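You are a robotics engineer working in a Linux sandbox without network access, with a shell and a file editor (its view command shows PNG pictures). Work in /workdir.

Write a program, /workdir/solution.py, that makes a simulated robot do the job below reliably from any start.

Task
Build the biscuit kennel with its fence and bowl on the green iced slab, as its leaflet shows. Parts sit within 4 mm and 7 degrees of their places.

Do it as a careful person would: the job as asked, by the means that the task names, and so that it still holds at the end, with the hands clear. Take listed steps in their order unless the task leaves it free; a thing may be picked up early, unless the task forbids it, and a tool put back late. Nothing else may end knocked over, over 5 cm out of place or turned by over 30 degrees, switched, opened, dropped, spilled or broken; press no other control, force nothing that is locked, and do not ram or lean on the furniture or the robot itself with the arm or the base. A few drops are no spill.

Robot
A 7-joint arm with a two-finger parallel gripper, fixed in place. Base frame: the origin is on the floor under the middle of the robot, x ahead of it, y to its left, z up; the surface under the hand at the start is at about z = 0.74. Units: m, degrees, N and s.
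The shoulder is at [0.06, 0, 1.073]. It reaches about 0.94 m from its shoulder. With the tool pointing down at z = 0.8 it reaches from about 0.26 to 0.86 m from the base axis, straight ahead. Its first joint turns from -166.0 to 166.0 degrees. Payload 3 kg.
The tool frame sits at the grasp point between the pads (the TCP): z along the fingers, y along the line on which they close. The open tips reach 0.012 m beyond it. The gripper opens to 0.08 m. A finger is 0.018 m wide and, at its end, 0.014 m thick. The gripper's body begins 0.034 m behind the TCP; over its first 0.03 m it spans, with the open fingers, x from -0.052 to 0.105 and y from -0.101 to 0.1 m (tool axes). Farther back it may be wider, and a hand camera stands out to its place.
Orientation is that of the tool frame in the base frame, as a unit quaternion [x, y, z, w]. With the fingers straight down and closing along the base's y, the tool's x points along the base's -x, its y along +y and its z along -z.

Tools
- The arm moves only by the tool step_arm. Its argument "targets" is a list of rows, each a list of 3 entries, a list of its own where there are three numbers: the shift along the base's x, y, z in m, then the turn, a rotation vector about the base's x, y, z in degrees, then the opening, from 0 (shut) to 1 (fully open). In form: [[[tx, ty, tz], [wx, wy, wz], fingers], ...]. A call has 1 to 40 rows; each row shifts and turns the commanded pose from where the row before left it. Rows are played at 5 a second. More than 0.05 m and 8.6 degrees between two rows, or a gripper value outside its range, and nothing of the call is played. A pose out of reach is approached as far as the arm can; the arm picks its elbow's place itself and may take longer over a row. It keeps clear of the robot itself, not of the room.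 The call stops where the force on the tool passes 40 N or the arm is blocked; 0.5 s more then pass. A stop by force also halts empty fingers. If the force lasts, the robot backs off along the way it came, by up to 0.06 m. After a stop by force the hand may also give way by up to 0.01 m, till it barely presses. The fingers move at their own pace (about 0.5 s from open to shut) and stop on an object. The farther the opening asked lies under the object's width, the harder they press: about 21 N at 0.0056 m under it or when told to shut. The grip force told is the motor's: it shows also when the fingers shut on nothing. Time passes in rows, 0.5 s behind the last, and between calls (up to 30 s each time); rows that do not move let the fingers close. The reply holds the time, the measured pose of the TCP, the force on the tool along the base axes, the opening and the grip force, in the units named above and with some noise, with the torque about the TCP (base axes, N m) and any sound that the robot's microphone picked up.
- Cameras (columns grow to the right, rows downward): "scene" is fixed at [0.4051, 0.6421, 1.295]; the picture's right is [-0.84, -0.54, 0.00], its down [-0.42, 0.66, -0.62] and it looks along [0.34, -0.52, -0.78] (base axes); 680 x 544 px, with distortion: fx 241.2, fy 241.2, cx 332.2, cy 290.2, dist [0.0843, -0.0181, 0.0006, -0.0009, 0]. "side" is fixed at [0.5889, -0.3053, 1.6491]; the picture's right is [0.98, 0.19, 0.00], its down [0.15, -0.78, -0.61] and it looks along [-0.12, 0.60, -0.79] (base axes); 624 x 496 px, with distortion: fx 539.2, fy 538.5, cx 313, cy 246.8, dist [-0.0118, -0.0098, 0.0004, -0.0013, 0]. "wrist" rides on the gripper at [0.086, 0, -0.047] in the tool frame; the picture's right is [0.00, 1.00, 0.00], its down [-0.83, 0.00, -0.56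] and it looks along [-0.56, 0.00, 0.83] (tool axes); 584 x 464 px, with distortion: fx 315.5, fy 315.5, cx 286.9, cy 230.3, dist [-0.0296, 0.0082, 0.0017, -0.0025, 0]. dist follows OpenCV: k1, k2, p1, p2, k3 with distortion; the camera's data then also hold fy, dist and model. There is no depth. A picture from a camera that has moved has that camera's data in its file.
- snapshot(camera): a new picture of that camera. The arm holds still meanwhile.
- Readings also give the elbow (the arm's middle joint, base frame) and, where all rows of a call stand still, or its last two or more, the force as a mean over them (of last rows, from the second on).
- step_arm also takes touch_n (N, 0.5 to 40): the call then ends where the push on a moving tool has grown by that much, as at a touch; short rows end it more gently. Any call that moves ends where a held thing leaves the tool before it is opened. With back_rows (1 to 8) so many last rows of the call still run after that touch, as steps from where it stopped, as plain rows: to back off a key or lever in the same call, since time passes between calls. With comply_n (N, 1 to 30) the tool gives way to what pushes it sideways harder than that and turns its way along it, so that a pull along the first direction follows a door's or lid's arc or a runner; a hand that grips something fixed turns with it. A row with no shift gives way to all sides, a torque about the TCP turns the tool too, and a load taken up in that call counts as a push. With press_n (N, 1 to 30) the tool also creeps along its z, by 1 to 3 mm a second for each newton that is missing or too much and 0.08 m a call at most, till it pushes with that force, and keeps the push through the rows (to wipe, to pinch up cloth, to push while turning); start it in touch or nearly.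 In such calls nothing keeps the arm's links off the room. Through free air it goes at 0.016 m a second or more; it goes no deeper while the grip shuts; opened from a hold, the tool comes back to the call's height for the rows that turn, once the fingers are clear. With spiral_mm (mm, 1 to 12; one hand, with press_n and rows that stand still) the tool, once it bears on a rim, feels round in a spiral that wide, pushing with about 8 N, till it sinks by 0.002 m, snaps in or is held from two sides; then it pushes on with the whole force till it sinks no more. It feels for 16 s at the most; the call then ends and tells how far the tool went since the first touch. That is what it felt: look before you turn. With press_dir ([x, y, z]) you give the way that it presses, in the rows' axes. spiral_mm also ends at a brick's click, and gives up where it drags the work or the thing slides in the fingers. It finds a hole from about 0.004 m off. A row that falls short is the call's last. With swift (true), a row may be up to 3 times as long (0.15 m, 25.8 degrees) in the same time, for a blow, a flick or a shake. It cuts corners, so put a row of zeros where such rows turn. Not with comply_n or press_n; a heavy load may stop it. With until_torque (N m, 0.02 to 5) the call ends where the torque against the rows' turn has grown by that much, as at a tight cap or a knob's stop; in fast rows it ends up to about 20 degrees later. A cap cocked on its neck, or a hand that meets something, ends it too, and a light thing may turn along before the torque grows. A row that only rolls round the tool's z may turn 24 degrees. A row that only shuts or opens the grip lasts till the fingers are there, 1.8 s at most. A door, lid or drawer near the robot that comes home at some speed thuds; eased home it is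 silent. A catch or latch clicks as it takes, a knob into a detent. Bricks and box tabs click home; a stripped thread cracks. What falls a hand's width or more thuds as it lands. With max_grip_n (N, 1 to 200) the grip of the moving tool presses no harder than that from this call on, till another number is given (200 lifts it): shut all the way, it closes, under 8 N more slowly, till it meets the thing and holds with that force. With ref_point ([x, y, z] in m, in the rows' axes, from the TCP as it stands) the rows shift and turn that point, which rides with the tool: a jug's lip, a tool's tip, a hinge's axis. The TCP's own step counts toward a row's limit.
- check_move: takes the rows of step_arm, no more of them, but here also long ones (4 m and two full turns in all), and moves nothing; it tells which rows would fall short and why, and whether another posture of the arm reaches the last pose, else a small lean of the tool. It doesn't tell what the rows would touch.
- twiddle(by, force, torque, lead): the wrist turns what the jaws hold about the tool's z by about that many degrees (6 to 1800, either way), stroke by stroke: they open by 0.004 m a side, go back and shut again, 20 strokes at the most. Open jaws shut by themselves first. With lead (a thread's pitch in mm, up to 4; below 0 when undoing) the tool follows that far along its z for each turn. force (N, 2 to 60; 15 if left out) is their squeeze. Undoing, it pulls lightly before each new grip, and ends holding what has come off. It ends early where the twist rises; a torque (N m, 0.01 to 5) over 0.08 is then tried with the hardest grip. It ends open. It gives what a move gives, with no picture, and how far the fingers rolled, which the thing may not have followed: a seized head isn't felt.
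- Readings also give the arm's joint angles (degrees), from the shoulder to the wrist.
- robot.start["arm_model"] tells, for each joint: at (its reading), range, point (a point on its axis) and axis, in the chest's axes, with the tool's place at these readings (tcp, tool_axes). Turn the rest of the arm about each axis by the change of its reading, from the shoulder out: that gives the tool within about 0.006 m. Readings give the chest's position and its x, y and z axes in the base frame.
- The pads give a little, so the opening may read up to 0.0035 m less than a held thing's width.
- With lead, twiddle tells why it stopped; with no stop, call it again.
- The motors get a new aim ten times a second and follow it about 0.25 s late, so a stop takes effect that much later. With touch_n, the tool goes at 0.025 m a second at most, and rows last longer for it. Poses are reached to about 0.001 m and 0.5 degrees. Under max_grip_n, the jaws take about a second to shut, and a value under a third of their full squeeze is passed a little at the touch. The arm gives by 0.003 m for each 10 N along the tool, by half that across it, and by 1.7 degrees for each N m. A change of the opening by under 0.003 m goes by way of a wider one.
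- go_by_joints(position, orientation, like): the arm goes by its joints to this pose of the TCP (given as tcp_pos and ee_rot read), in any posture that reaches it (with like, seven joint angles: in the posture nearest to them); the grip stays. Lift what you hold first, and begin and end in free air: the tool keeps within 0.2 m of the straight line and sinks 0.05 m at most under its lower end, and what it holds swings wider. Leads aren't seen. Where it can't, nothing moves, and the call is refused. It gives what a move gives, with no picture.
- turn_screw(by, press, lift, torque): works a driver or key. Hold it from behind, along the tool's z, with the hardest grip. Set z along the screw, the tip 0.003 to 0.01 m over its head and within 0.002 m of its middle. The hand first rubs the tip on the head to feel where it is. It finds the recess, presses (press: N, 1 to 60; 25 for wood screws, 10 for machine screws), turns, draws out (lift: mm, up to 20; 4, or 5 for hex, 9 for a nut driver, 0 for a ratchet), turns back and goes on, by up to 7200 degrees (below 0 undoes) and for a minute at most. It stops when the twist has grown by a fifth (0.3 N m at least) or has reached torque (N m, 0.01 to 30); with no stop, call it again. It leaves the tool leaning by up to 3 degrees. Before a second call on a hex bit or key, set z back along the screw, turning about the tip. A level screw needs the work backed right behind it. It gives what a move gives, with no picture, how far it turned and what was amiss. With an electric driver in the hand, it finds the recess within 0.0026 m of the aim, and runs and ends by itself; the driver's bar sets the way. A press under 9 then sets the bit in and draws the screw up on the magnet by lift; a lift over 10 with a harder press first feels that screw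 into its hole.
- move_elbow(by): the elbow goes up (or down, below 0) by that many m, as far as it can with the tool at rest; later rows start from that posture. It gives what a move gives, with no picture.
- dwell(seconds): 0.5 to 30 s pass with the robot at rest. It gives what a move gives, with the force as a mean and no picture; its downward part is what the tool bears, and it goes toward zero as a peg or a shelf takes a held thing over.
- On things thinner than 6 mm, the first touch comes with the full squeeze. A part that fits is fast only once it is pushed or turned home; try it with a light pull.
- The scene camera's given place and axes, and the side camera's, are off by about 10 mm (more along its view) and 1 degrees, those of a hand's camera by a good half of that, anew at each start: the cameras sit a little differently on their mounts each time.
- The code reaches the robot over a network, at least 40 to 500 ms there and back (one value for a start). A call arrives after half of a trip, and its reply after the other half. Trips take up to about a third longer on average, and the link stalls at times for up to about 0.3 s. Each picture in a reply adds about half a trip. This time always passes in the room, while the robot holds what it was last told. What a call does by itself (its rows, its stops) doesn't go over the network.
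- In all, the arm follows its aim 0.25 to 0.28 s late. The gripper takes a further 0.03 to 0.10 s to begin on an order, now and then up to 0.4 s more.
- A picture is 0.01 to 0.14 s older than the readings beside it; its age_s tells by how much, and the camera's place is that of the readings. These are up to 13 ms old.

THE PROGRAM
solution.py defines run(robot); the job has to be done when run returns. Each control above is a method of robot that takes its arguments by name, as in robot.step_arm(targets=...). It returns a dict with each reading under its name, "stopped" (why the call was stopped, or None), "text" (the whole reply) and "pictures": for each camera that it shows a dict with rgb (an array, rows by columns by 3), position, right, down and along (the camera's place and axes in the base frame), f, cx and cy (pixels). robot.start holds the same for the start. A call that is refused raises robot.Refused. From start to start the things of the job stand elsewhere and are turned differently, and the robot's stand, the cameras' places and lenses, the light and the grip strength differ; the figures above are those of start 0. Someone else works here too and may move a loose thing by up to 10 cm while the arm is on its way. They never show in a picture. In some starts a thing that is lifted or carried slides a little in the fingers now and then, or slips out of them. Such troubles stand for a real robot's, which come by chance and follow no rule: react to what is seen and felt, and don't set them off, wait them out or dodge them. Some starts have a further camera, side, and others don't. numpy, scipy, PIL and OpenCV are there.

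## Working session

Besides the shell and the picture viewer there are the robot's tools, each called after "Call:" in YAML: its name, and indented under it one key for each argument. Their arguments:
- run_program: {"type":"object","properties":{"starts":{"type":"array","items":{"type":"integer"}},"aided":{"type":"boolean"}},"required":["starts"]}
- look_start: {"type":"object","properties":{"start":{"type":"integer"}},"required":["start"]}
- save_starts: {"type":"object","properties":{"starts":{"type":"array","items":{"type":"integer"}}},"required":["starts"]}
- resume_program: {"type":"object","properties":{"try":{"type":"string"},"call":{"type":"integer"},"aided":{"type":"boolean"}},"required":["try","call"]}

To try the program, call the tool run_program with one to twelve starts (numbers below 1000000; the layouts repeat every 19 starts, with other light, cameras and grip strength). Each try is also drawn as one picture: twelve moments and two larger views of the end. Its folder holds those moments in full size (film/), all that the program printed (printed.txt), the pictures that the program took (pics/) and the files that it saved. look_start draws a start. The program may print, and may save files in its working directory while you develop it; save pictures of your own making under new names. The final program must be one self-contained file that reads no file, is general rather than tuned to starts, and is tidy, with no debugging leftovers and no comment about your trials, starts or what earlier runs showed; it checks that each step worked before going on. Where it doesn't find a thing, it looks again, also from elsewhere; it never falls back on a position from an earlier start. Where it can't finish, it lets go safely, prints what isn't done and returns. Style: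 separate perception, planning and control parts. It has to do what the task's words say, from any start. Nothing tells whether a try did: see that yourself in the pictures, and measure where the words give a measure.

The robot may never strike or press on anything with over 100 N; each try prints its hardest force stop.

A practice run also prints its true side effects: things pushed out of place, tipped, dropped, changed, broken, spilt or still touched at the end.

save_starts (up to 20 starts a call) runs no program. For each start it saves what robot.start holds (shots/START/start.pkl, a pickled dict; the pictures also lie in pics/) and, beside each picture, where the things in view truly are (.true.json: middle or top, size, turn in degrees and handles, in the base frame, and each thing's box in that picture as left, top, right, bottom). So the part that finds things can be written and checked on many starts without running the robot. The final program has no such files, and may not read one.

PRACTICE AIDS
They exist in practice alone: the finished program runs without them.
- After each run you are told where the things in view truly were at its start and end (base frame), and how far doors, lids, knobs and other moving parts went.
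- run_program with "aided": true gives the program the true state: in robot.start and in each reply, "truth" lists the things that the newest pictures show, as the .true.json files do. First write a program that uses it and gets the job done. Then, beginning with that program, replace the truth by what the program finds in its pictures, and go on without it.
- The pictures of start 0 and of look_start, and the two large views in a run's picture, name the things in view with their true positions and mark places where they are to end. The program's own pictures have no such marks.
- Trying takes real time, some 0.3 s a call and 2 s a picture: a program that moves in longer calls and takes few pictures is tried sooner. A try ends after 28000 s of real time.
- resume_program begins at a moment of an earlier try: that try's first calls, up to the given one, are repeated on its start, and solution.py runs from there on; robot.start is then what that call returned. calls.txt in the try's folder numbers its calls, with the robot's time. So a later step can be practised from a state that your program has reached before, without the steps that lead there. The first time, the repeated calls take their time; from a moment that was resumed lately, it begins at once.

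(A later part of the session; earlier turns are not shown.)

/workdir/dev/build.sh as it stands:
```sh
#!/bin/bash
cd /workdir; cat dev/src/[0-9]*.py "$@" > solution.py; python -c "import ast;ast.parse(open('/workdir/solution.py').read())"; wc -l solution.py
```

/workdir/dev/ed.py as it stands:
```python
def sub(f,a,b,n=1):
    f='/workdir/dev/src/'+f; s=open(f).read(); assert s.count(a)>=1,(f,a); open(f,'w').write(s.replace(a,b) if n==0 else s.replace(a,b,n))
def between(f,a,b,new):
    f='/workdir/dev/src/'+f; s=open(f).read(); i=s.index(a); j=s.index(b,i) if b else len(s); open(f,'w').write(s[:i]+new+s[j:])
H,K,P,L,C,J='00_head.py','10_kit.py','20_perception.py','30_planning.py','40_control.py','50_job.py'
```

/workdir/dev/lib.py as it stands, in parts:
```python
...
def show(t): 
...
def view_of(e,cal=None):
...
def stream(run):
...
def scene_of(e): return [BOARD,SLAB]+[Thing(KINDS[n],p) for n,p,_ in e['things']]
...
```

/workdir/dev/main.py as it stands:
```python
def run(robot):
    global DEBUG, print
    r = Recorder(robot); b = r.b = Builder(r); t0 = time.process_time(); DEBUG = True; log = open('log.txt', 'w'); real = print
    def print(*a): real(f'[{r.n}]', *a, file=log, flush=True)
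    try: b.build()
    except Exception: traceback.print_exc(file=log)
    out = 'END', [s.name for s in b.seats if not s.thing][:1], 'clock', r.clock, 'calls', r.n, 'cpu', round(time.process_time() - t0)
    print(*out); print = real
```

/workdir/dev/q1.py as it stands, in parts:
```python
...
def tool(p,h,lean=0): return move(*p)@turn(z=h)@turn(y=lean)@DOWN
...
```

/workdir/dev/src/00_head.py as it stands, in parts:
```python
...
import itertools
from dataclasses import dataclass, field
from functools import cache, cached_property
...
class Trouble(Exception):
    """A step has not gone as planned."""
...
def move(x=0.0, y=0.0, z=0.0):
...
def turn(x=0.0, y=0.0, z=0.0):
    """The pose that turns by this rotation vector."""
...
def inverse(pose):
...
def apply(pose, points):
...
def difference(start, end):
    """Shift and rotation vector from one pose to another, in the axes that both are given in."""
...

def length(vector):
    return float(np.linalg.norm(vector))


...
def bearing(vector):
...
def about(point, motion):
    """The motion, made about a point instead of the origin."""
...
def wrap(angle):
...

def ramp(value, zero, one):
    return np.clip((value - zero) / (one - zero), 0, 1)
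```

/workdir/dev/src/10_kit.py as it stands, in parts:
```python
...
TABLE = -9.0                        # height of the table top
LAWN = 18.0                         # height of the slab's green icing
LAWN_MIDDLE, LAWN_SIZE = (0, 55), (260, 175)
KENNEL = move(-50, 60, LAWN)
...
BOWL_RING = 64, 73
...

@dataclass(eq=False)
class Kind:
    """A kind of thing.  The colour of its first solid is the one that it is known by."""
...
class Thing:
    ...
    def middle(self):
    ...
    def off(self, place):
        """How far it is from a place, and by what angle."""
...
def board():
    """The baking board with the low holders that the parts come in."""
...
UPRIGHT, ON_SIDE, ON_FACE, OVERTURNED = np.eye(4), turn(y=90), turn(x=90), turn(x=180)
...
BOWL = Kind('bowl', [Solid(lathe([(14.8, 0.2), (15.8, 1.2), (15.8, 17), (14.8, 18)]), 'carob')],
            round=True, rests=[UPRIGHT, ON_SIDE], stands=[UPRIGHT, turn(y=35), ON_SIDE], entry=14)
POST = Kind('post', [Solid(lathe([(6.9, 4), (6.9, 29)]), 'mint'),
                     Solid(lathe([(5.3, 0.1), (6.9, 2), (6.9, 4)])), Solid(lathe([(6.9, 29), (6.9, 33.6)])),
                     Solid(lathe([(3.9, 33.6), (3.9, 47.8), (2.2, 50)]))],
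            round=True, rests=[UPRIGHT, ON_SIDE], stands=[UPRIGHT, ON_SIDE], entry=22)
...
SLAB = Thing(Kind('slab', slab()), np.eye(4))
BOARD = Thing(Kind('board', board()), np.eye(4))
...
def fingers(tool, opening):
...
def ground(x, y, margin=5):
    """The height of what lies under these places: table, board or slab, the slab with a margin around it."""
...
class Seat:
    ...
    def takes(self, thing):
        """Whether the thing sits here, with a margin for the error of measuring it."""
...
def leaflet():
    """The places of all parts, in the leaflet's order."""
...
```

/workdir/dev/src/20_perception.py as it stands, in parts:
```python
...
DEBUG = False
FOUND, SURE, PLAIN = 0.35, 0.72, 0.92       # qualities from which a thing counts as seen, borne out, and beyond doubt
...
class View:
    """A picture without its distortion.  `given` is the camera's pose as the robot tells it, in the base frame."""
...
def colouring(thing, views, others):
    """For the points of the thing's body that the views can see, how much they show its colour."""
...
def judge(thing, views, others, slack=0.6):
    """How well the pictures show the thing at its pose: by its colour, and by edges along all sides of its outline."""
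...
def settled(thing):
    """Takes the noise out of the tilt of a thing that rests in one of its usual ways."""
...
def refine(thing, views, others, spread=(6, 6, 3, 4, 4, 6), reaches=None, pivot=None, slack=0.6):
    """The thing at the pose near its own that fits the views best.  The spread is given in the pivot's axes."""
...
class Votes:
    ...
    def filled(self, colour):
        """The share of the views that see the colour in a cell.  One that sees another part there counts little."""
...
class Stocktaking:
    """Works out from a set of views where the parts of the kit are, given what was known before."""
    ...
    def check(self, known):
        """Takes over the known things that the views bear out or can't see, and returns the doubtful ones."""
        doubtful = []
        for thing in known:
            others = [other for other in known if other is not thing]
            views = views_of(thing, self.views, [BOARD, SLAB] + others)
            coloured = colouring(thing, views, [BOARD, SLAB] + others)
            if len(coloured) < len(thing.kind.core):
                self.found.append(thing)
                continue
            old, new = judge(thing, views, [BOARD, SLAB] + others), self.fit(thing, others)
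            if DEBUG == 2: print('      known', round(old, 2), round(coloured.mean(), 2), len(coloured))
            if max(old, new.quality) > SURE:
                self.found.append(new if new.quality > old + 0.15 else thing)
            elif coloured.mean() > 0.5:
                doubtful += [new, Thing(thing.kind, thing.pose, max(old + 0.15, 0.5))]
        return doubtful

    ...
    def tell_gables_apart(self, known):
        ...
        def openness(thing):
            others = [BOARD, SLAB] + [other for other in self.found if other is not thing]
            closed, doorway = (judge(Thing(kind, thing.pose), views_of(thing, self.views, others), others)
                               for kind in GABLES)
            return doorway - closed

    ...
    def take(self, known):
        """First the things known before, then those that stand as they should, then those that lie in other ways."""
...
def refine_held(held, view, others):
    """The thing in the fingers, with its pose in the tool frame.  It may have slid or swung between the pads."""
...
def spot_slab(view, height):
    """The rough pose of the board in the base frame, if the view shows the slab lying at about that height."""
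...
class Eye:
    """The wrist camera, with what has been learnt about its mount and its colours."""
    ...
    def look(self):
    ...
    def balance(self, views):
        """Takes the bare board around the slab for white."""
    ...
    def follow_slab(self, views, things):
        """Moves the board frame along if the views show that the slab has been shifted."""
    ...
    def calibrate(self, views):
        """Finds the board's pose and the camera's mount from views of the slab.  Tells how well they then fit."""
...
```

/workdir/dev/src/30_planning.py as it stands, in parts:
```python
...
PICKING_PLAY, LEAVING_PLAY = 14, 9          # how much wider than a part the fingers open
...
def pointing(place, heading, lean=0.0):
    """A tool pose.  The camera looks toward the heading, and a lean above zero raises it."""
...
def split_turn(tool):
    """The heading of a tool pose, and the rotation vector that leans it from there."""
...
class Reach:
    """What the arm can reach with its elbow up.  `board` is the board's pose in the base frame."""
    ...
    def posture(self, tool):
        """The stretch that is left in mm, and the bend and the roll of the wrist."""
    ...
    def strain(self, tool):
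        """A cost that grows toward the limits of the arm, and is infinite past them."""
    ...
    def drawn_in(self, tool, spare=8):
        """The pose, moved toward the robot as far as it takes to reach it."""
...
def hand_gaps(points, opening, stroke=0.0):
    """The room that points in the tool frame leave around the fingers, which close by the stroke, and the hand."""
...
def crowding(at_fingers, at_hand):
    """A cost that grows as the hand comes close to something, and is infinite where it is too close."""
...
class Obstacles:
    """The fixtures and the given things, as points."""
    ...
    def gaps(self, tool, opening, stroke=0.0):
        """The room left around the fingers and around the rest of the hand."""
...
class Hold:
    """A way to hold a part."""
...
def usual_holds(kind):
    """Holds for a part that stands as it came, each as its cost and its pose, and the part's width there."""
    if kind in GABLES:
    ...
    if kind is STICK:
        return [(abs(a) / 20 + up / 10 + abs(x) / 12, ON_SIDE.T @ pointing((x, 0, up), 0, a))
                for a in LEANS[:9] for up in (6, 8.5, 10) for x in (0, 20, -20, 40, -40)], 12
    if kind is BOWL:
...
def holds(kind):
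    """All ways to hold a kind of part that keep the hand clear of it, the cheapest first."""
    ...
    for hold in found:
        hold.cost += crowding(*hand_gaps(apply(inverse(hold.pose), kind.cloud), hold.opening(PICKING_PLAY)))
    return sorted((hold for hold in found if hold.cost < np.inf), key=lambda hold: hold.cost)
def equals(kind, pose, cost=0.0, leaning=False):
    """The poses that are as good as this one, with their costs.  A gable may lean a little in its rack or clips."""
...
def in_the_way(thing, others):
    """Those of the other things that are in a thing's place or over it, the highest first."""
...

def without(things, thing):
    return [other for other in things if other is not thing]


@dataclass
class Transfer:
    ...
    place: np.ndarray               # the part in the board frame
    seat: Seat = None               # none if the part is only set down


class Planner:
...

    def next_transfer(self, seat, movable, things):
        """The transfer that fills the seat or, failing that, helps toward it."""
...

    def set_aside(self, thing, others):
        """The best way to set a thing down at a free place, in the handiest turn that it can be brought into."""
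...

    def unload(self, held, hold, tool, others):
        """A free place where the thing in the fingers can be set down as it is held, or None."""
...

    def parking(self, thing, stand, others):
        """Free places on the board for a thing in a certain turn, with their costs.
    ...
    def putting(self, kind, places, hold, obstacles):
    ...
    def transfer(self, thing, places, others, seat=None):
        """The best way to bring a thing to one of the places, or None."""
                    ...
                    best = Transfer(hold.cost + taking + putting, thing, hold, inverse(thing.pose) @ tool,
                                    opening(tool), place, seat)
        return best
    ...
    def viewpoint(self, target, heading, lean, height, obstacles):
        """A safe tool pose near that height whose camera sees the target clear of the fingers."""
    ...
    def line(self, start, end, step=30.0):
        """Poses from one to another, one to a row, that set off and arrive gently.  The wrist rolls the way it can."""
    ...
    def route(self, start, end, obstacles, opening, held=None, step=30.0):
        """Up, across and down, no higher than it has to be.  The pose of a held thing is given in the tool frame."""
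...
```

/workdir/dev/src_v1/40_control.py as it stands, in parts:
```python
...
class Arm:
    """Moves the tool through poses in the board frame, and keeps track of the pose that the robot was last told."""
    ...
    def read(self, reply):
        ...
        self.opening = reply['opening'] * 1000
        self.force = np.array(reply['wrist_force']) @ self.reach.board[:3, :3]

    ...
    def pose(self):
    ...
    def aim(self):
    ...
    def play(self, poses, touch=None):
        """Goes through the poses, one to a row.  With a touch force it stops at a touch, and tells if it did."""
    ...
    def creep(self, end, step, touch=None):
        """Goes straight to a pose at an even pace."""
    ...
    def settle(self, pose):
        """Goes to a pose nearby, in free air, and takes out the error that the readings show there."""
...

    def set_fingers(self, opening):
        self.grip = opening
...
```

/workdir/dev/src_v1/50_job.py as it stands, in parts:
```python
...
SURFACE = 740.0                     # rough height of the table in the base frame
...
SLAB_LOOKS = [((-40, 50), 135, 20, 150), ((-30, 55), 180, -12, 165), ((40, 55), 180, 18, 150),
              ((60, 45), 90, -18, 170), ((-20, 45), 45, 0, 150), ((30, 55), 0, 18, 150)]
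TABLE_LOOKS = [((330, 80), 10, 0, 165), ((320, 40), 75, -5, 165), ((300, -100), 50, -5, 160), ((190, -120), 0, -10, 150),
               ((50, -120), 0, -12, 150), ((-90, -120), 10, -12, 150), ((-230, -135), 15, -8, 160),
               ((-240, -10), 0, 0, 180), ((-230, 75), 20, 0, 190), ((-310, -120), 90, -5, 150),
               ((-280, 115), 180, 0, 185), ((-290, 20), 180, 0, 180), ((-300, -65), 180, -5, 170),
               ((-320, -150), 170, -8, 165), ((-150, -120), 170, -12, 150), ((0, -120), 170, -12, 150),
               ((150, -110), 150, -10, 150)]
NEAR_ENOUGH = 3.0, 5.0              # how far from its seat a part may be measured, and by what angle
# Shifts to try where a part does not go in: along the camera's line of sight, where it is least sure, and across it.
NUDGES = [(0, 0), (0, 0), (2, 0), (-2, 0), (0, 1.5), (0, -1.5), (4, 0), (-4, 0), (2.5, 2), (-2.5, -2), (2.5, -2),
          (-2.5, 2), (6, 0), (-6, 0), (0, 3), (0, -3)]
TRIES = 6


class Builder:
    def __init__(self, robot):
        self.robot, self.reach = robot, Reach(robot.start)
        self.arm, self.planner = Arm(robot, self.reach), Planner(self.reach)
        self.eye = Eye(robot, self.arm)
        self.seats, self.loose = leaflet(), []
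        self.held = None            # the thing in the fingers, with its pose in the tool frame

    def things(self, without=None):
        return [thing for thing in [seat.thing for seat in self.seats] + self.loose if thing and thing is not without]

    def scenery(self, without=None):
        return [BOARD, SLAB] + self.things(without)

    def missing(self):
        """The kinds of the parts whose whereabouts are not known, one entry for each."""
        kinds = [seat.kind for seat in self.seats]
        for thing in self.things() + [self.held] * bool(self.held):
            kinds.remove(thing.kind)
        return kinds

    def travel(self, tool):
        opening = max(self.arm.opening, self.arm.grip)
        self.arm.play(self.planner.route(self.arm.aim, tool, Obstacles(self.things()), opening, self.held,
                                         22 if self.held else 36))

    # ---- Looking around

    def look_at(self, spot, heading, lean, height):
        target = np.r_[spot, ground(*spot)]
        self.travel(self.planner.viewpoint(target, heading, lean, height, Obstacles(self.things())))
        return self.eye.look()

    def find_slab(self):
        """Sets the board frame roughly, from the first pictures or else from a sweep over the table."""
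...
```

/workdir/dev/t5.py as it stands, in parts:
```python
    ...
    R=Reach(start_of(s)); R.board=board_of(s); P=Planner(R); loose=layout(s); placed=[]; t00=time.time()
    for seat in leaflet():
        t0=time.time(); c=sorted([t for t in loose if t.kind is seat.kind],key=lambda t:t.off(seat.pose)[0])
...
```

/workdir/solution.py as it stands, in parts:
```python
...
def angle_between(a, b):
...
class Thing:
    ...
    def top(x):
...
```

```bash
cd /workdir/dev; cat ../runs/012*/printed.txt | cut -c1-150 | head -40; cat > t32.py <<'E'
from lib import *
# single-view judges in examine pairs
for s in map(int,sys.argv[1:]):
    pair=[]; out={}
    for e in stream(f'010_start{s}'):
        if e['call']=='snapshot' and 'examine' in e['tag'] and 'search' not in e['tag']:
            pair.append(e)
            if len(pair)==2:
                vs=[view_of(x) for x in pair]; sc=scene_of(e); picking='pick' in e['tag']
                T=(vs[1] if picking else vs[0]).tool@move(z=45)
                t=min(sc[2:],key=lambda t:length((t.middle-T[:3,3])*(1,1,.3))); oth=[x for x in sc if x is not t]
                r=settled(refine(t,vs,oth,(4,4,2,3,3,4) if picking else (2,2,1,2,2,2)))
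                c=colouring(r,vs[1:],oth)
                out.setdefault(t.kind.name+('P' if picking else 'S'),[]).append(f'{r.quality:.2f}/{judge(r,vs[1:],oth,1.2):.2f}/{c.mean() if len(c) else -1:.1f}x{len(c)}')
                pair=[]
        elif e['call']=='snapshot': pair=[]
    print(s,' '.join(f'{k}: {" ".join(v)}' for k,v in out.items()),flush=True)
E
(python t32.py 39 43 46 > /tmp/a.txt 2>&1 & python t32.py 45 48 49 > /tmp/b.txt 2>&1; wait); cat /tmp/a.txt /tmp/b.txt
```

```text
a [(' bowl', array([  12.7, -110.3,    9.9]), -5.0, 0), ('board', array([0. , 0. , 1.9]), -45.0, 0)]
False
29.9
grip [(' bowl', array([  12.7, -110.3,    9.9]), -6.0, 1), ('board', array([0.7, 0.7, 1.9]), -45.0, 0)]
True [-0.3  0.1 -0.7] [-0.6  0.3  0.1] 29.9
touch [(' bowl', array([  12.7, -110.3,    9.9]), -6.0, 1), ('board', array([0.7, 0.7, 1.9]), -45.0, 0)]
twist [ 0.6 -1.3 -0.4] [ 0.1 -5.1  1.2] 30.3
twist [ 0.8 -2.3  0.5] [ 0.6 -5.9  0.3] 29.9
twist [ 0.9 -1.9  1.3] [ 2.1 -4.7 -2.1] 29.9
twist [ 0.8 -2.3  2. ] [-0.8 -5.8 -0.7] 29.9
tw [(' bowl', array([  12.7, -113.1,   12.9]), -11.0, 1), ('board', array([0.7, 0.7, 1.9]), -45.0, 0)]
twist [ 0.7 -1.4  3. ] [ 2.9 -4.2 -0.4] 29.9
twist [ 0.9 -2.3  4.5] [ 1.7 -4.9 -1.1] 29.9
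twist [0.4 1.  6.3] [ 0.8 -0.  -0.1] 29.9
twist [0.6 0.1 6.5] [ 0.1  0.2 -0.2] 29.9
tw [(' bowl', array([  12.7, -110.3,   16.9]), -11.0, 1), ('board', array([0.7, 0.7, 1.9]), -45.0, 0)]
twist [0.1 0.1 7.9] [ 0.9 -0.9 -0.7] 29.9
twist [ 0.6 -0.3  9. ] [-0.2  0.5 -0.4] 29.9
twist [ 0.5 -0.2 10.1] [ 0.1 -0.5 -0.6] 29.9
twist [ 0.4 -0.4 10.6] [-0.2 -0.1 -0.7] 29.9
tw [(' bowl', array([  12. , -111. ,   21.9]), -11.0, 1), ('board', array([0.7, 0.7, 1.9]), -45.0, 0)]
False [-0.1  0.1 25.9] [-0.6  0.4  0.2] 29.9
end [(' bowl', array([  12. , -109.6,   36.9]), -11.0, 1), ('board', array([0.7, 0.7, 1.9]), -45.0, 0)]
39 closed gableP: 0.89/1.04/1.0x120 closed gableS: 0.68/0.49/0.5x120 doorway gableP: 1.09/1.14/1.0x120 doorway gableS: 0.94/0.92/0.9x120 side wallP: 1.00/1.20/1.0x120 0.99/1.12/1.0x120 side wallS: 0.94/0.72/0.7x90 0.80/0.52/0.6x101 roofP: 1.29/1.27/1.0x107 1.26/1.26/1.0x108 roofS: 1.13/1.20/1.0x112 1.05/1.06/1.0x113 ridge stickP: 0.78/1.25/0.9x119 ridge stickS: 1.88/1.63/0.9x120 bowlP: 0.63/0.81/0.8x117 bowlS: 0.45/0.67/0.8x89 postP: 0.84/1.08/0.9x97 0.48/0.64/0.8x89 0.95/1.11/1.0x88 0.98/1.13/1.0x91 postS: 1.16/1.13/0.8x62 1.11/0.95/0.6x47 1.18/1.07/0.8x48 0.94/0.53/1.0x48 railP: 1.16/1.16/1.0x120 1.12/1.19/1.0x120 railS: 0.96/0.89/1.0x109 1.10/1.22/1.0x109
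43 closed gableP: 1.14/1.20/1.0x120 closed gableS: 1.09/1.05/1.0x120 doorway gableP: 1.02/1.15/1.0x120 doorway gableS: 1.08/1.08/1.0x120 side wallP: 1.15/1.25/1.0x120 1.10/1.13/1.0x120 side wallS: 0.93/0.82/0.9x86 0.82/1.06/1.0x105 roofP: 1.13/1.22/1.0x109 1.28/1.27/1.0x104 roofS: 1.10/1.17/1.0x111 1.21/1.22/1.0x111 ridge stickP: 1.58/1.64/1.0x120 ridge stickS: 2.08/2.12/0.9x120 bowlP: 0.93/1.22/1.0x120 bowlS: 0.95/0.94/0.9x103 postP: 1.20/1.34/0.9x102 0.88/1.03/0.8x85 0.98/0.95/0.8x87 1.02/1.20/0.9x84 1.22/1.42/1.0x99 postS: 1.40/1.34/1.0x65 1.16/1.38/0.9x42 1.48/1.43/1.0x43 1.35/1.16/1.0x58 railP: 1.18/1.18/0.9x120 1.21/1.20/0.9x120 railS: 1.02/0.89/1.0x109
46 closed gableP: 1.00/1.05/1.0x120 closed gableS: 1.00/0.86/0.8x120 doorway gableP: 1.09/1.13/1.0x120 doorway gableS: 0.97/1.02/1.0x120 side wallP: 1.06/1.24/1.0x120 0.97/1.15/1.0x120 side wallS: 0.78/0.56/0.7x86 0.98/1.00/0.9x102 roofP: 1.29/1.26/1.0x109 1.29/1.28/1.0x110 roofS: 1.15/1.16/1.0x112 1.17/1.21/1.0x114 ridge stickP: 1.09/1.53/1.0x120 ridge stickS: 2.03/1.97/0.9x120 bowlP: 0.99/1.01/0.9x120 bowlS: 1.00/0.98/1.0x103 postP: 1.26/1.61/1.0x105 1.07/1.35/1.0x89 1.01/0.96/0.8x87 postS: 1.48/1.50/1.0x65 1.48/1.16/0.8x42 1.25/1.35/1.0x55
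45 closed gableP: 1.14/1.24/1.0x120 closed gableS: 0.96/0.75/0.7x120 doorway gableP: 1.14/1.17/1.0x120 doorway gableS: 1.02/1.01/1.0x120 side wallP: 1.13/1.25/1.0x120 1.08/1.21/1.0x120 side wallS: 1.04/0.89/0.9x86 0.95/0.82/0.9x100 roofP: 1.28/1.28/1.0x109 1.27/1.27/1.0x101 roofS: 1.12/1.24/1.0x114 1.12/1.20/1.0x112 ridge stickP: 1.06/1.08/1.0x120 ridge stickS: 2.09/2.09/0.9x120 bowlP: 0.55/0.75/1.0x120 1.18/1.23/1.0x120 bowlS: 0.94/1.01/0.9x103 postP: 0.91/1.10/0.9x106 0.95/1.23/1.0x80 0.89/1.09/1.0x85 1.21/1.46/1.0x90 postS: 1.27/1.23/0.9x65 1.57/1.45/1.0x55 1.39/1.39/0.9x54 1.19/1.22/1.0x41 railP: 1.21/1.19/0.9x120 1.23/1.20/0.9x120 railS: 1.13/1.10/1.0x110 1.17/1.26/1.0x109
48 closed gableP: 0.98/0.80/0.7x120 closed gableS: 0.86/0.80/0.9x120 doorway gableP: 1.11/1.18/1.0x120 doorway gableS: 1.08/1.05/1.0x120 side wallP: 1.20/1.21/1.0x120 1.05/1.04/1.0x120 side wallS: 1.00/0.95/1.0x89 0.88/1.17/1.0x101 roofP: 1.27/1.26/1.0x105 1.24/1.27/1.0x111 roofS: 1.06/1.10/1.0x112 1.19/1.20/1.0x113 ridge stickP: 1.56/1.62/0.9x120 ridge stickS: 2.01/1.96/0.9x120 bowlP: 0.74/0.85/0.9x120 bowlS: 0.50/0.67/0.8x89 postP: 0.98/1.21/0.9x104 0.78/0.84/0.8x85 1.10/1.23/0.9x86 1.27/1.25/0.8x48 postS: 1.27/1.15/0.8x65 1.23/1.43/0.9x43 1.12/1.06/0.7x43 0.77/0.66/0.5x23 railP: 1.14/0.96/0.9x120 1.01/1.19/0.9x120 railS: 0.96/0.88/1.0x108 1.10/1.12/1.0x108
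49 closed gableP: 1.11/1.19/1.0x120 closed gableS: 1.17/1.22/1.0x120 doorway gableP: 1.14/1.20/1.0x120 doorway gableS: 1.11/1.06/1.0x120 side wallP: 1.23/1.22/1.0x120 1.17/1.15/1.0x120 side wallS: 0.98/0.72/0.8x91 1.09/0.94/0.9x104 roofP: 0.46/0.05/0.7x104 0.32/0.31/0.8x105 1.29/1.26/1.0x111 1.20/1.24/1.0x110 roofS: 1.03/1.05/1.0x112 1.07/1.21/1.0x114 ridge stickP: 1.54/1.73/1.0x120 ridge stickS: 2.12/2.12/0.9x120
```

```bash
cd /workdir/dev; cat > /tmp/edit2.py <<'EOF'
import sys; sys.path.insert(0,'/workdir/dev')
from ed import *
sub(L,'''        return [(abs(a) / 20 + up / 10 + abs(x) / 12, ON_SIDE.T @ pointing((x, 0, up), 0, a))
''','''        return [(abs(a) / 20 + up / 10 + (up > 9) + abs(x) / 12, ON_SIDE.T @ pointing((x, 0, up), 0, a))
''')
sub(L,'hold.cost += crowding(*hand_gaps(','hold.cost += 2 * crowding(*hand_gaps(')
between(L,'    def next_transfer(','    def set_aside(','''    def next_transfer(self, seat, seats, things):
        """The transfer that fills the seat or, failing that, helps toward it.  The seats before it stay filled."""
        movable = [thing for thing in things if not any(other.takes(thing) for other in seats[:seats.index(seat)])]
        return next(filter(None, self.proposals(seat, spare_parts(seat, seats, things), movable, things)), None)

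    def proposals(self, seat, parts, movable, things):
        def to_seat(part, others):
            places = equals(seat.kind, move(z=seat.drop) @ seat.pose, leaning=True)
            return self.transfer(part, places, others, seat)

        def aside(thing):
            return self.set_aside(thing, without(things, thing))

        def blockers(part):
            rest = without(movable, part)
            return in_the_way(part, rest) + in_the_way(Thing(seat.kind, seat.pose), rest)

        def making_room_for(way):
            for part in parts:
                for neighbour in sorted(without(movable, part), key=lambda t: length(t.middle - part.middle))[:4]:
                    if way(part, without(without(things, part), neighbour)):
                        yield aside(neighbour)

        parts = sorted(parts, key=lambda part: (len(blockers(part)), part.off(seat.pose)[0]))
        for candidate in parts:
            for blocker in blockers(candidate):
                yield from map(aside, in_the_way(blocker, without(movable, blocker)) + [blocker])
            yield to_seat(candidate, without(things, candidate))
        yield from making_room_for(to_seat)
        yield from map(aside, parts)
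        yield from making_room_for(self.set_aside)

''')
between(L,'    def unload(','    def parking(','''    def place_for(self, held, width, places, others):
        """The best of the places for the thing in the fingers, as it is held now, or None."""
        return self.putting(held.kind, places, Hold(0, inverse(held.pose), width), Obstacles(others))[1]

    def wiggle(self, thing, tool, opening, others):
        """By what angle a held thing that sticks may be twisted to and fro about the vertical."""
        obstacles = Obstacles(others)
        for angle in (20, 10, 5) * (thing.kind in (BOWL, POST)):
            ends = [about(thing.middle, turn(z=way * angle)) @ tool for way in (-1, 1)]
            if all(self.reach.strain(end) + crowding(*obstacles.gaps(end, opening)) < np.inf for end in ends):
                return angle
        return 1.5

''')
sub(L,'''@dataclass
class Transfer:''','''def spare_parts(seat, seats, things):
    """The things of the seat's kind that have no seat yet."""
    return [thing for thing in things if thing.kind is seat.kind and not any(other.takes(thing) for other in seats)]


@dataclass
class Transfer:''')
sub(L,'''    seat: Seat = None               # none if the part is only set down
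''','''    places: list                    # all that it could go to, with their costs
    seat: Seat                      # None if the part is only set down
''')
sub(L,'opening(tool), place, seat)','opening(tool), place, places, seat)')
sub(L,'''def without(things, thing):
    return [other for other in things if other is not thing]


''','')
sub(H,'''def ramp(''','''def without(things, thing):
    return [other for other in things if other is not thing]


def ramp(''')
sub(P,'others = [other for other in known if other is not thing]','others = without(known, thing)')
sub(P,'[other for other in self.found if other is not thing]','without(self.found, thing)')
sub(C,'''        self.force = np.array''','''        self.swivel = reply['joint angles'][2]
        self.force = np.array''')
sub(C,'''    def set_fingers(''','''    def raise_elbow(self):
        """Brings the elbow back to the top, where the planner takes it to be, once it has swung aside."""
        if abs(self.swivel) > 25:
            with suppress(self.robot.Refused):
                self.read(self.robot.move_elbow(by=0.2))

    def rise(self, height, step=5.0, touch=None):
        """Goes straight up or down to a height of the tool."""
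        return self.creep(self.reach.drawn_in(move(z=height - self.aim[2, 3]) @ self.aim, 2), step, touch)

    def back_off(self):
        self.creep(self.reach.drawn_in(self.aim @ move(z=-30), 3), 5)

    def set_fingers(''')
sub(H,'from dataclasses import','from collections import Counter\nfrom contextlib import suppress\nfrom dataclasses import')
between(J,'NEAR_ENOUGH =',None,'''# Shifts to try where a part does not go in: along the camera's line of sight, where it is least sure, and across it.
NUDGES = [(0, 0), (0, 0), (2, 0), (-2, 0), (0, 1.5), (0, -1.5), (4, 0), (-4, 0), (2.5, 2), (-2.5, -2), (2.5, -2),
          (-2.5, 2), (6, 0), (-6, 0), (0, 3), (0, -3)]
LOOKING_HEIGHT = 170
TRIES = 12                          # moves to spend on one seat


class Scout:
    """Takes the hand about to look, and keeps track of where the parts are."""

    def __init__(self, robot, arm, planner, kit):
        self.robot, self.arm, self.planner, self.kit = robot, arm, planner, kit
        self.reach, self.eye = arm.reach, Eye(robot, arm)
        self.things = []
        self.held = None            # the thing in the fingers, with its pose in the tool frame
        self.unseen = 0             # how many parts the last search over the whole table did not find
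        self.misses = 0             # how many close looks in a row have not found their part
        self.sweeps = itertools.cycle(((30, -15), (-25, 0), (12, 15), (-10, -10)))

    @property
    def missing(self):
        return len(self.kit) - len(self.things) - bool(self.held)

    def travel(self, tool):
        opening = max(self.arm.opening, self.arm.grip)
        self.arm.play(self.planner.route(self.arm.aim, tool, Obstacles(self.things), opening, self.held,
                                         22 if self.held else 36))

    def look_at(self, spot, heading, lean, height):
        target = np.r_[spot, ground(*spot)]
        self.travel(self.planner.viewpoint(target, heading, lean, height, Obstacles(self.things)))
        self.arm.raise_elbow()
        return self.eye.look()

    def find_slab(self):
        """Sets the board frame roughly, from the first pictures or else from a sweep over the table."""
        lawn = SURFACE - TABLE + LAWN
        for picture in self.robot.start['pictures'].values():
            if (board := spot_slab(View(picture), lawn)) is not None:
                self.reach.board = board
                return
        for sweep in (0, 35, 70, -35, -70):
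            place = apply(turn(z=sweep + bearing(self.robot.start['tcp_pos'])), (520, 0, SURFACE + 330))
            self.arm.play(self.planner.line(self.arm.aim, pointing(place, bearing(place))))
            for view in (self.eye.look(), View(self.robot.snapshot(camera='scene')['pictures']['scene'])):
                if (board := spot_slab(view, lawn)) is not None:
                    self.reach.board = board
                    return
        raise Trouble('the green slab is nowhere to be seen')

    def look_over_slab(self):
        """Measures the slab's place and the camera's mount, and returns the views that it took for that."""
        self.find_slab()
        for extra in (0, 30, 60):
            view = self.look_at(LAWN_MIDDLE, 90, 0, 260 + extra)
            if (board := spot_slab(view, self.reach.board[2, 3] + LAWN)) is not None:
                self.reach.board = board
            views = [self.look_at(spot, heading, lean, height + extra) for spot, heading, lean, height in SLAB_LOOKS]
            self.eye.balance(views)
            if self.eye.calibrate(views) > 0.6:
                return views
        raise Trouble('the slab could not be measured')

    def look_over_table(self, sweep=0, extra=0):
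        return [self.look_at(spot, np.clip(heading + sweep, -15, 195), lean, height + extra)
                for spot, heading, lean, height in TABLE_LOOKS]

    def look_around(self, spot):
        if self.arm.aim[2, 3] < LOOKING_HEIGHT:
            self.arm.rise(LOOKING_HEIGHT, 15)
        headings = sorted((0, 60, 120, 180), reverse=abs(wrap(split_turn(self.arm.aim)[0] - 180)) < 90)
        return [self.look_at(spot, heading, -10, LOOKING_HEIGHT) for heading in headings]

    def review(self, views):
        """Brings what is known about the parts into line with the views."""
        self.eye.follow_slab(views, self.things)
        self.things = Stocktaking(views, self.kit).take(self.things)
        self.unseen = min(self.unseen, self.missing)
        if DEBUG: print('   review', self.missing, [show(t) for t in self.things if t.quality < SURE])

    def take_stock(self):
        """Measures the slab, and finds the parts."""
        views = self.look_over_slab() + self.look_over_table()
        self.eye.calibrate(views)
        self.review(views)
        if self.missing:
            self.review(views + self.look_over_table(*next(self.sweeps)))
        self.unseen = self.missing

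    def search(self, *spots, everywhere=False):
        """Looks around the spots, and then all over the table if a part has gone missing."""
        views = [view for spot in spots for view in self.look_around(spot)]
        self.review(views)
        if self.missing > (0 if everywhere else self.unseen):
            self.review(views + self.look_over_table(*next(self.sweeps)) + self.look_around(KENNEL[:2, 3])
                        + self.look_around(BOWL_RING))
            self.unseen = self.missing

    def examine(self, thing, lookouts, spread):
        """Measures a thing from two poses.  The less a part has shown itself before, the less is asked of the views."""
        views, others, least = [], [BOARD, SLAB] + without(self.things, thing), FOUND / (1 + self.misses)
        self.misses += 1
        for tool, share in zip(lookouts, (0.5, 1)):
            self.arm.play(self.planner.line(self.arm.aim, tool))
            views.append(self.eye.look())
            seen = settled(refine(thing, views, others, spread))
            if DEBUG: print('     examine', show(seen), np.round(thing.off(seen.pose), 1))
            if min(seen.quality, judge(seen, views[-1:], others, slack=1.2)) < share * least:
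                raise Trouble(f'the {thing.kind.name} is not where it was')
        thing.pose, thing.quality, self.misses = seen.pose, seen.quality, 0

    def regard_held(self):
        """Measures how the part lies in the fingers."""
        seen = refine_held(self.held, self.eye.look(), [BOARD, SLAB] + self.things)
        if DEBUG: print('     held', difference(self.held.pose, seen.pose), round(seen.quality, 2))
        if seen.quality > FOUND:
            self.held = seen


class Builder:
    """Moves the parts to their seats one by one, and puts right what goes wrong on the way."""

    def __init__(self, robot):
        self.reach, self.seats = Reach(robot.start), leaflet()
        self.arm, self.planner = Arm(robot, self.reach), Planner(self.reach)
        self.scout = Scout(robot, self.arm, self.planner, [seat.kind for seat in self.seats])
        self.hold = None            # the last one that the fingers took

    def empty_seats(self):
        return [seat for seat in self.seats if not any(map(seat.takes, self.scout.things))]

    def carried(self):
        """The held part as it is in the room."""
        return Thing(self.scout.held.kind, self.arm.pose @ self.scout.held.pose)

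    def gripping(self):
        return abs(self.arm.opening - (self.hold.width - 1)) < 2.5 + self.hold.width / 25

    def check_grip(self):
        if not self.gripping():
            raise Trouble(f'the {self.scout.held.kind.name} does not sit in the fingers')

    # ---- Handling one part

    def approach(self, plan):
        """Looks closely at the part, and tells whether the plan still holds."""
        arm, thing = self.arm, plan.thing
        tool = thing.pose @ plan.pick
        lookouts = self.planner.lookouts(tool, plan.opening, Obstacles(self.scout.things))
        arm.grip = plan.opening
        self.scout.travel(lookouts[0])
        arm.raise_elbow()
        self.scout.examine(thing, lookouts, (4, 4, 2, 3, 3, 4))
        return not far_apart(tool, thing.pose @ plan.pick, 5, 8) and not (plan.seat and plan.seat.takes(thing))

    def grasp(self, plan):
        arm, thing = self.arm, plan.thing
        tool, self.hold = thing.pose @ plan.pick, plan.hold
        arm.settle(self.reach.drawn_in(tool @ move(z=-30), 3))
        if arm.creep(tool, 3, touch=4):
            if DEBUG: print('     touched', difference(tool, arm.pose))
            if far_apart(tool, arm.pose, 2.5, 3):
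                raise Trouble(f'the fingers touched something on their way to the {thing.kind.name}')
            arm.creep(arm.aim @ move(z=-0.5), 1)
        arm.set_fingers(0)
        if DEBUG: print('     gripped', arm.opening, arm.force, difference(tool, arm.pose))
        if not self.gripping():
            raise Trouble(f'the fingers have not closed on the {thing.kind.name}')
        self.scout.things.remove(thing)
        self.scout.held = Thing(thing.kind, inverse(arm.pose) @ tool @ inverse(plan.hold.pose))

    def lift(self):
        """Lifts the held part a little.  One that sticks is worked loose by twisting it, or else left where it is."""
        arm, start = self.arm, self.arm.aim
        for _ in range(3):
            if not arm.rise(start[2, 3] + 20, 3, touch=5):
                return
            angle = self.planner.wiggle(self.carried(), arm.aim, arm.opening, self.scout.things)
            if DEBUG: print('     stuck', angle, arm.force, difference(start, arm.pose))
            for way in (1, -1, -1, 1) * 2:
                stroke = move(z=float(arm.force[2] > -5)) @ turn(z=way * angle)
                arm.creep(about(self.carried().middle, stroke) @ arm.aim, 1)
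        arm.rise(start[2, 3], 1.5, touch=3)
        raise Trouble(f'the {self.let_go().kind.name} is stuck')

    def carry(self, place, places):
        """Brings the held part over a place, or over a better one if it has slid in the fingers.  Returns that."""
        scout = self.scout
        for _ in range(3):
            before = scout.held.pose
            scout.travel(self.reach.drawn_in(move(z=scout.held.kind.entry + 12) @ place @ inverse(before), 3))
            self.check_grip()
            scout.regard_held()
            if not far_apart(before, scout.held.pose, 4, 5):
                return place
            if (place := self.planner.place_for(scout.held, self.hold.width, places, scout.things)) is None:
                break
        raise Trouble(f'the {scout.held.kind.name} has slid too far in the fingers')

    def insert(self, place, drop):
        """Lowers the held part into its seat.  Where it meets something too early, it tries a little to the side."""
        arm, kind = self.arm, self.scout.held.kind
        height = kind.entry
        for number, nudge in enumerate(NUDGES):
            tool = place @ inverse(self.scout.held.pose)
            tool = move(*apply(turn(z=split_turn(tool)[0]), (*nudge, 0))) @ tool
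            arm.settle(move(z=height) @ tool)
            for touch in (3.5, 6, 6, 6):
                arm.rise(tool[2, 3] - (0 if drop else 4), 1.5, touch)
                self.check_grip()
                before, height = height, arm.pose[2, 3] - tool[2, 3]
                if DEBUG: print('     touch', nudge, round(height, 1), difference(tool, arm.pose))
                if height < 1.8:
                    return
                if height > before - 0.8:
                    break
            if number % 4 == 0:
                self.scout.regard_held()
                height = (apply(self.carried().pose, kind.corners) - apply(place, kind.corners))[:, 2].max()
                if height < 1.8:
                    return
            arm.rise(arm.aim[2, 3] + 3, 3)
            height += 3
        raise Trouble(f'the {kind.name} does not go in')

    def set_down(self, place):
        """Lowers the held part onto a free place until it touches."""
        tool = place @ inverse(self.scout.held.pose)
        self.arm.settle(move(z=14) @ tool)
        self.arm.rise(tool[2, 3] - 6, 1.5, touch=3)

    def let_go(self):
        """Opens the fingers and draws them back.  Returns the part, which is then among the things in the room."""
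        thing, self.scout.held = self.carried(), None
        self.scout.things.append(thing)
        self.arm.set_fingers(self.hold.opening(LEAVING_PLAY))
        self.arm.back_off()
        return thing

    def move_part(self, plan):
        """Carries out a transfer, and measures where the part has ended."""
        self.grasp(plan)
        self.lift()
        place, drop = self.carry(plan.place, plan.places), plan.seat.drop if plan.seat else 0
        if plan.seat:
            self.insert(place, drop)
        else:
            self.set_down(place)
        tool = self.arm.aim
        thing = self.let_go()
        thing.pose = move(z=-drop) @ place
        lookouts = self.planner.lookouts(tool, self.arm.grip, Obstacles(self.scout.things))
        self.scout.examine(thing, lookouts[::-1], (2, 2, 1, 2, 2, 2))
        if DEBUG and plan.seat: print('   seated', np.round(thing.off(plan.seat.pose), 1))
        if plan.seat and not plan.seat.takes(thing):
            raise Trouble(f'the {thing.kind.name} does not sit as it should')

    def free_hand(self):
        """Sets down what the fingers hold, at a free place if there is one, and draws them back."""
        arm, scout = self.arm, self.scout
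        if scout.held and arm.opening > 2:
            with suppress(Trouble):
                self.lift()
                for stand in scout.held.kind.stands:
                    places = self.planner.parking(self.carried(), stand, scout.things)
                    if (place := self.planner.place_for(scout.held, self.hold.width, places, scout.things)) is not None:
                        self.set_down(self.carry(place, places))
                        break
        if scout.held and arm.opening > 2:
            with suppress(Trouble):
                arm.rise(TABLE, 2, touch=2)
            self.let_go()
        else:
            scout.held = None
            if arm.grip == 0:
                arm.set_fingers(min(arm.opening + LEAVING_PLAY, 80))
            arm.back_off()

    # ---- The whole job

    def work_on(self, seat):
        """Makes one move toward filling the seat."""
        scout = self.scout
        if not spare_parts(seat, self.seats, scout.things):
            scout.search(seat.pose[:2, 3], everywhere=True)
            return
        plan = self.planner.next_transfer(seat, self.seats, scout.things)
        if plan is None:
            scout.search(*(part.middle[:2] for part in spare_parts(seat, self.seats, scout.things)))
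            return
        if DEBUG: print(f'{seat.name}: {plan.thing.kind.name} {"to seat" if plan.seat else "PARK " + show(Thing(seat.kind, plan.place))} cost {plan.cost:.1f} from {plan.thing.middle} w {plan.hold.width}', *(f'h {split_turn(T)[0]:.0f} lean {length(split_turn(T)[1]):.0f} post {np.round(self.reach.posture(T))}' for T in (plan.thing.pose @ plan.pick, plan.place @ plan.hold.pose)))
        if self.approach(plan):
            self.move_part(plan)

    def recover(self):
        """Frees the hand after a step has gone wrong, and looks at what has happened."""
        spots = [self.arm.pose[:2, 3]]
        self.free_hand()
        if length(self.arm.pose[:2, 3] - spots[0]) > 80:
            spots.insert(0, self.arm.pose[:2, 3])
        self.scout.search(*spots)

    def build(self):
        """Fills the seats in the leaflet's order, until a last look finds them all filled or one of them won't be."""
        self.scout.take_stock()
        tries, upset, inspected = Counter(), False, False
        while max(tries.values(), default=0) < TRIES:
            seat = next(iter(self.empty_seats()), None)
            tries[seat] += 1
            try:
                if upset:
                    self.recover()
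                elif seat:
                    self.work_on(seat)
                elif inspected:
                    return
                else:
                    self.scout.search(BOWL_RING, KENNEL[:2, 3])
                upset, inspected = False, not seat and not upset
            except Trouble as trouble:
                print(f'Setback: {trouble}.')
                upset = True

    def withdraw(self):
        """Leaves the hand empty and well over the work."""
        with suppress(Trouble):
            if self.scout.held or self.arm.grip == 0:
                self.free_hand()
        with suppress(Trouble):
            if self.scout.things:
                self.arm.rise(max(self.arm.aim[2, 3], 260), 15)


def run(robot):
    builder = Builder(robot)
    try:
        builder.build()
    except Trouble as trouble:
        print(f'Giving up: {trouble}.')
    finally:
        builder.withdraw()
    empty = [seat.name for seat in builder.empty_seats()]
    print(f'Not done: {", ".join(empty)}.' if empty else 'The kennel, its bowl and its fence are built.')
''')
sub(H,'''def length(vector)''','''def far_apart(one, other, distance, angle):
    change = difference(one, other)
    return length(change[:3]) > distance or length(change[3:]) > angle


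def length(vector)''')
EOF
python /tmp/edit2.py; python t5.py 0 17 | cut -c1-130
```

```text
Traceback (most recent call last):
  File "/workdir/dev/t5.py", line 17, in <module>
    else: pl=P.next_transfer(seat,loose,loose+placed)
             ~~~~~~~~~~~~~~~^^^^^^^^^^^^^^^^^^^^^^^^^
  File "/workdir/dev/src/30_planning.py", line 254, in next_transfer
    movable = [thing for thing in things if not any(other.takes(thing) for other in seats[:seats.index(seat)])]
                                                                                           ~~~~~~~~~~~^^^^^^
ValueError: Seat(name='back gable', kind=Kind(name='closed gable', solids=[<lib.Solid object at 0x7fa653b5bb60>, <lib.Solid object at 0x7fa6535a56d0>, <lib.Solid object at 0x7fa6535a5810>, <lib.Solid object at 0x7fa6535a09d0>, <lib.Solid object at 0x7fa6535a0510>, <lib.Solid object at 0x7fa6532c0170>, <lib.Solid object at 0x7fa6535b48d0>, <lib.Solid object at 0x7fa6535b4af0>], round=False, flips=[array([[-1., -0.,  0.,  0.],
       [ 0., -1.,  0.,  0.],
       [ 0.,  0.,  1.,  0.],
       [ 0.,  0.,  0.,  1.]])], rests=[array([[1., 0., 0., 0.],
       [0., 1., 0., 0.],
       [0., 0., 1., 0.],
       [0., 0., 0., 1.]]), array([[ 1.,  0.,  0.,  0.],
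       [ 0.,  0., -1.,  0.],
       [ 0.,  1.,  0.,  0.],
       [ 0.,  0.,  0.,  1.]])], stands=[array([[1., 0., 0., 0.],
       [0., 1., 0., 0.],
       [0., 0., 1., 0.],
       [0., 0., 0., 1.]]), array([[ 0.14,  0.  , -0.99,  0.  ],
       [ 0.  ,  1.  ,  0.  ,  0.  ],
       [ 0.99,  0.  ,  0.14,  0.  ],
       [ 0.  ,  0.  ,  0.  ,  1.  ]]), array([[ 1.,  0.,  0.,  0.],
       [ 0.,  0., -1.,  0.],
       [ 0.,  1.,  0.,  0.],
       [ 0.,  0.,  0.,  1.]])], entry=14), pose=array([[  1.,   0.,   0., -50.],
       [  0.,   1.,   0., 100.],
       [  0.,   0.,   1.,  18.],
       [  0.,   0.,   0.,   1.]]), drop=0.0) is not in list
```

```bash
cd /workdir/dev; sed -i 's/for seat in leaflet():/seats=leaflet()\n    for seat in seats:/; s/P.next_transfer(seat,loose,loose+placed)/P.next_transfer(seat,seats,loose+placed)/' t5.py
cat > dbg.py <<'E'


# ---------------------------------------------------------------------------------------------------- dev only
import pickle, sys, time, traceback
np.set_printoptions(suppress=True, precision=1, linewidth=200)
LIMIT, DROPS = 1500, {}
class Recorder:
    def __init__(s, robot):
        s.r, s.start, s.Refused, s.n, s.b = robot, robot.start, robot.Refused, 0, None
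        s.f = open('rec.pkl', 'wb'); s.clock = 0; s.stops = ''; s.fate = {}
        s.rng = np.random.default_rng(int(robot.start['pictures']['wrist']['rgb'].sum()))
        pickle.dump(dict(call='start', reply=robot.start), s.f)
    def inject(s, k, tag):
        sc = s.b.scout
        if not (sc.held and 'carry' in tag and 'travel' in tag and 'free_hand' not in tag): return None
        seat = s.b.empty_seats()[0]
        if seat.name in s.fate: return None
        s.fate[seat.name] = s.rng.random() < DROPS.get(seat.kind.name, 0)
        if not s.fate[seat.name]: return None
        rows = k['targets']; i = int(s.rng.integers(0, max(len(rows) - 3, 1))); op = (s.b.hold.width + 10) / 80
        r = s.r.step_arm(targets=(rows[:i] + [[a, b, op] for a, b, _ in rows[i:i + 3]])[:40])
        r = s.r.step_arm(targets=[[[0, 0, 0], [0, 0, 0], 0]] * 2)
        r['stopped'] = f'INJECTED drop at row {i}/{len(rows)}'
        return r
    def __getattr__(s, name):
        def call(**k):
            if s.clock > LIMIT: raise SystemError('dev time limit')
            tag = [f.name for f in traceback.extract_stack()[:-1]]; tag = tag[len(tag) - tag[::-1].index('run'):] if 'run' in tag else tag
            r = (name == 'step_arm' and s.inject(k, tag)) or getattr(s.r, name)(**k); s.n += 1
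            e = dict(call=name, args=k, reply=r, tag=tag, n=s.n)
            if s.b:
                sc = s.b.scout
                e.update(board=s.b.reach.board, mount_error=sc.eye.mount_error, white=sc.eye.white, opening=s.b.arm.opening, told=s.b.arm.told,
                         things=[(t.kind.name, t.pose, any(q.takes(t) for q in s.b.seats)) for t in sc.things], held=sc.held and (sc.held.kind.name, sc.held.pose))
            pickle.dump(e, s.f); s.f.flush()
            if 'clock' in r:
                s.clock = r['clock']
                st = [l for l in r['text'].split('\n') if l.startswith('stops so far')]
                if st and st[0] != s.stops: s.stops = st[0]; print(f'  !! call {s.n} t={s.clock:.0f} {tag} {st[0]} | {r["stopped"]}')
            return r
        return call
def show(t):
    return f"{t.kind.name} {t.pose[:3,3]} yaw {bearing(t.pose[:3,0]):.1f} tilt {angle_between(t.pose[:3,2],(0,0,1)):.1f} q {t.quality:.2f}"
real_run, RealBuilder = run, Builder
def run(robot):
    global DEBUG, print, Builder
    r = Recorder(robot); t0 = time.process_time(); DEBUG = True; log = open('log.txt', 'w'); real = print
    def print(*a): real(f'[{r.n}]', *a, file=log, flush=True)
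    def Builder(robot): r.b = RealBuilder(robot); return r.b
    try: real_run(r)
    except Exception: traceback.print_exc(file=log)
    print('END', [s.name for s in r.b.empty_seats()][:1], 'clock', r.clock, 'calls', r.n, 'cpu', round(time.process_time() - t0)); print = real
E
rm main.py; python t5.py 0 17 | cut -c1-130; ./build.sh dev/dbg.py; cd ..; python -m pyflakes solution.py 2>&1 | head
```

```text
0 back gable  [-270.  115.] [ 0.  0. 81.] h  180 lean  0 | h  180 lean  0 op 22  #  1.1 0.4s
0 front gable [-270.   40.] [ 0.  0. 81.] h  180 lean  0 | h  180 lean  0 op 22  #  1.1 0.3s
0 right wall  [-270.  -35.] [ 0.  0. 52.] h  180 lean  0 | h   90 lean  0 op 22  #  1.2 0.3s
0 left wall   [-270. -110.] [ 0.  0. 52.] h  180 lean  0 | h   90 lean  0 op 22  #  1.2 0.1s
0 left roof   [215.  85.] [ 0.  0. 20.] h  105 lean  0 | h  105 lean 35 op 32  #  3.6 1.1s
0 right roof  [334. 103.] [ 0.  0. 21.] h   91 lean  8 | h   -0 lean 27 op 32  #  3.7 0.8s
0 ridge stick [270. -25.] [-8.  0.  0.] h   -0 lean  0 | h   90 lean  0 op 26  #  1.7 0.6s
0 bowl        [ -62. -159.] [ 0.  0. 24.] h -104 lean  8 | h  180 lean  8 op 46  #  6.4 5.3s
0 post 1      [ 104. -137.] [-2.  0. 35.] h  151 lean 16 | h  165 lean 16 op 28  #  4.1 4.7s
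0 post 2      [  52. -177.] [ 1.  0. 35.] h   77 lean  8 | h  135 lean  8 op 28  #  3.1 2.4s
0 post 3      [ -16. -189.] [ 1.  0. 35.] h  112 lean  8 | h   30 lean  8 op 28  #  3.2 2.0s
0 post 4      [-120. -175.] [ 1.  0. 35.] h  112 lean  8 | h   60 lean  8 op 28  #  3.0 1.8s
0 side rail   [270. -81.] [0. 0. 6.] h   -0 lean  0 | h   90 lean  0 op 36  #  2.2 0.3s
0 front rail  [ 270. -136.] [0. 0. 6.] h   -0 lean  0 | h  180 lean  0 op 36  #  2.0 0.2s
17 back gable  [-270.  115.] [ 0.  0. 88.] h -180 lean 11 | h   -0 lean  9 op 43  #  9.0 2.1s
17 front gable [-270.   40.] [ 0.  0. 81.] h  180 lean  0 | h  180 lean  0 op 22  #  1.1 0.5s
17 right wall  [-270.  -35.] [ 0.  0. 52.] h  180 lean  0 | h   90 lean  0 op 22  #  1.2 0.5s
17 left wall   [-270. -110.] [ 0.  0. 52.] h  180 lean  0 | h   90 lean  0 op 22  #  1.2 0.3s
17 left roof   [215.  85.] [ 1.  1. 23.] h -120 lean 24 | h -113 lean 51 op 32  #  7.0 0.7s
17 right roof  [335.  59.] [ 0.  2. 23.] h -132 lean 39 | h -165 lean 39 op 32 PARK roof # 12.2 3.5s
17 ridge stick [270. -25.] [-8.  0.  0.] h   -0 lean  0 | h   90 lean  0 op 26  #  1.8 0.4s
17 bowl        [ -58. -154.] [ 1.  0. 24.] h   25 lean 32 | h  -30 lean 32 op 46  #  9.4 4.9s
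17 post 1      [-172.   76.] [-2.  0. 35.] h   26 lean 16 | h  120 lean 16 op 28  #  4.3 5.1s
17 post 2      [350. -64.] [ 0.  0. 36.] h   69 lean  0 | h  120 lean  0 op 28  #  2.9 1.8s
17 post 3      [-277.   73.] [-1.  0. 35.] h  115 lean  8 | h  135 lean  8 op 28  #  3.2 1.6s
17 post 4      [-315.  -70.] [ 3.  0. 35.] h   78 lean 24 | h -135 lean 24 op 28  #  5.0 3.0s
17 side rail   [270. -81.] [ 0.  0. 10.] h   -0 lean  8 | h   90 lean  8 op 36  #  3.2 0.7s
17 front rail  [ 270. -136.] [0. 0. 6.] h   -0 lean  0 | h  180 lean  0 op 36  #  2.0 0.1s
1863 solution.py
python3.13: No module named pyflakes
```

```bash
cd /workdir/dev; cat > lint.py <<'E'
import ast,builtins,symtable,re,sys
src=open('/workdir/solution.py').read(); top=symtable.symtable(src,'s','exec')
defined={s.get_name() for s in top.get_symbols() if s.is_assigned() or s.is_imported() or s.is_namespace()}|set(dir(builtins))
def walk(t):
    for s in t.get_symbols():
        if s.is_global() and s.is_referenced() and s.get_name() not in defined: print('undefined',s.get_name(),t.get_name())
    for c in t.get_children(): walk(c)
walk(top)
tree=ast.parse(src); words=re.findall(r'\w+',src)
from collections import Counter; n=Counter(words)
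names={x.name for x in ast.walk(tree) if isinstance(x,(ast.FunctionDef,ast.ClassDef))}|{s.get_name() for s in top.get_symbols()}
print('unused',[w for w in names if n[w]==1 and w not in dir(builtins)])
attrs={x.attr for x in ast.walk(tree) if isinstance(x,ast.Attribute) and isinstance(x.ctx,ast.Load) and not (isinstance(x.value,ast.Name) and x.value.id in('np','cv2','itertools','Rotation'))}
stored={x.attr for x in ast.walk(tree) if isinstance(x,ast.Attribute) and isinstance(x.ctx,ast.Store)}|names|{x.id for x in ast.walk(tree) if isinstance(x,ast.Name) and isinstance(x.ctx,ast.Store)}
import numpy as np
print('attrs?',[a for a in attrs-stored if not any(hasattr(o,a) for o in (np.ndarray,list,dict,str,np.linalg,np.random,np.random.Generator))])
if len(sys.argv)>1: print('long',[i+1 for i,l in enumerate(src.split('\n')) if len(l)>120])
E
python lint.py
```

```text
undefined x top
unused ['__getattr__', '__post_init__', 'sys']
attrs? ['step_arm', 'as_matrix', 'extract_stack', 'print_exc', 'flush', 'snapshot', 'move_elbow', 'process_time', 'equations', 'as_rotvec']
```

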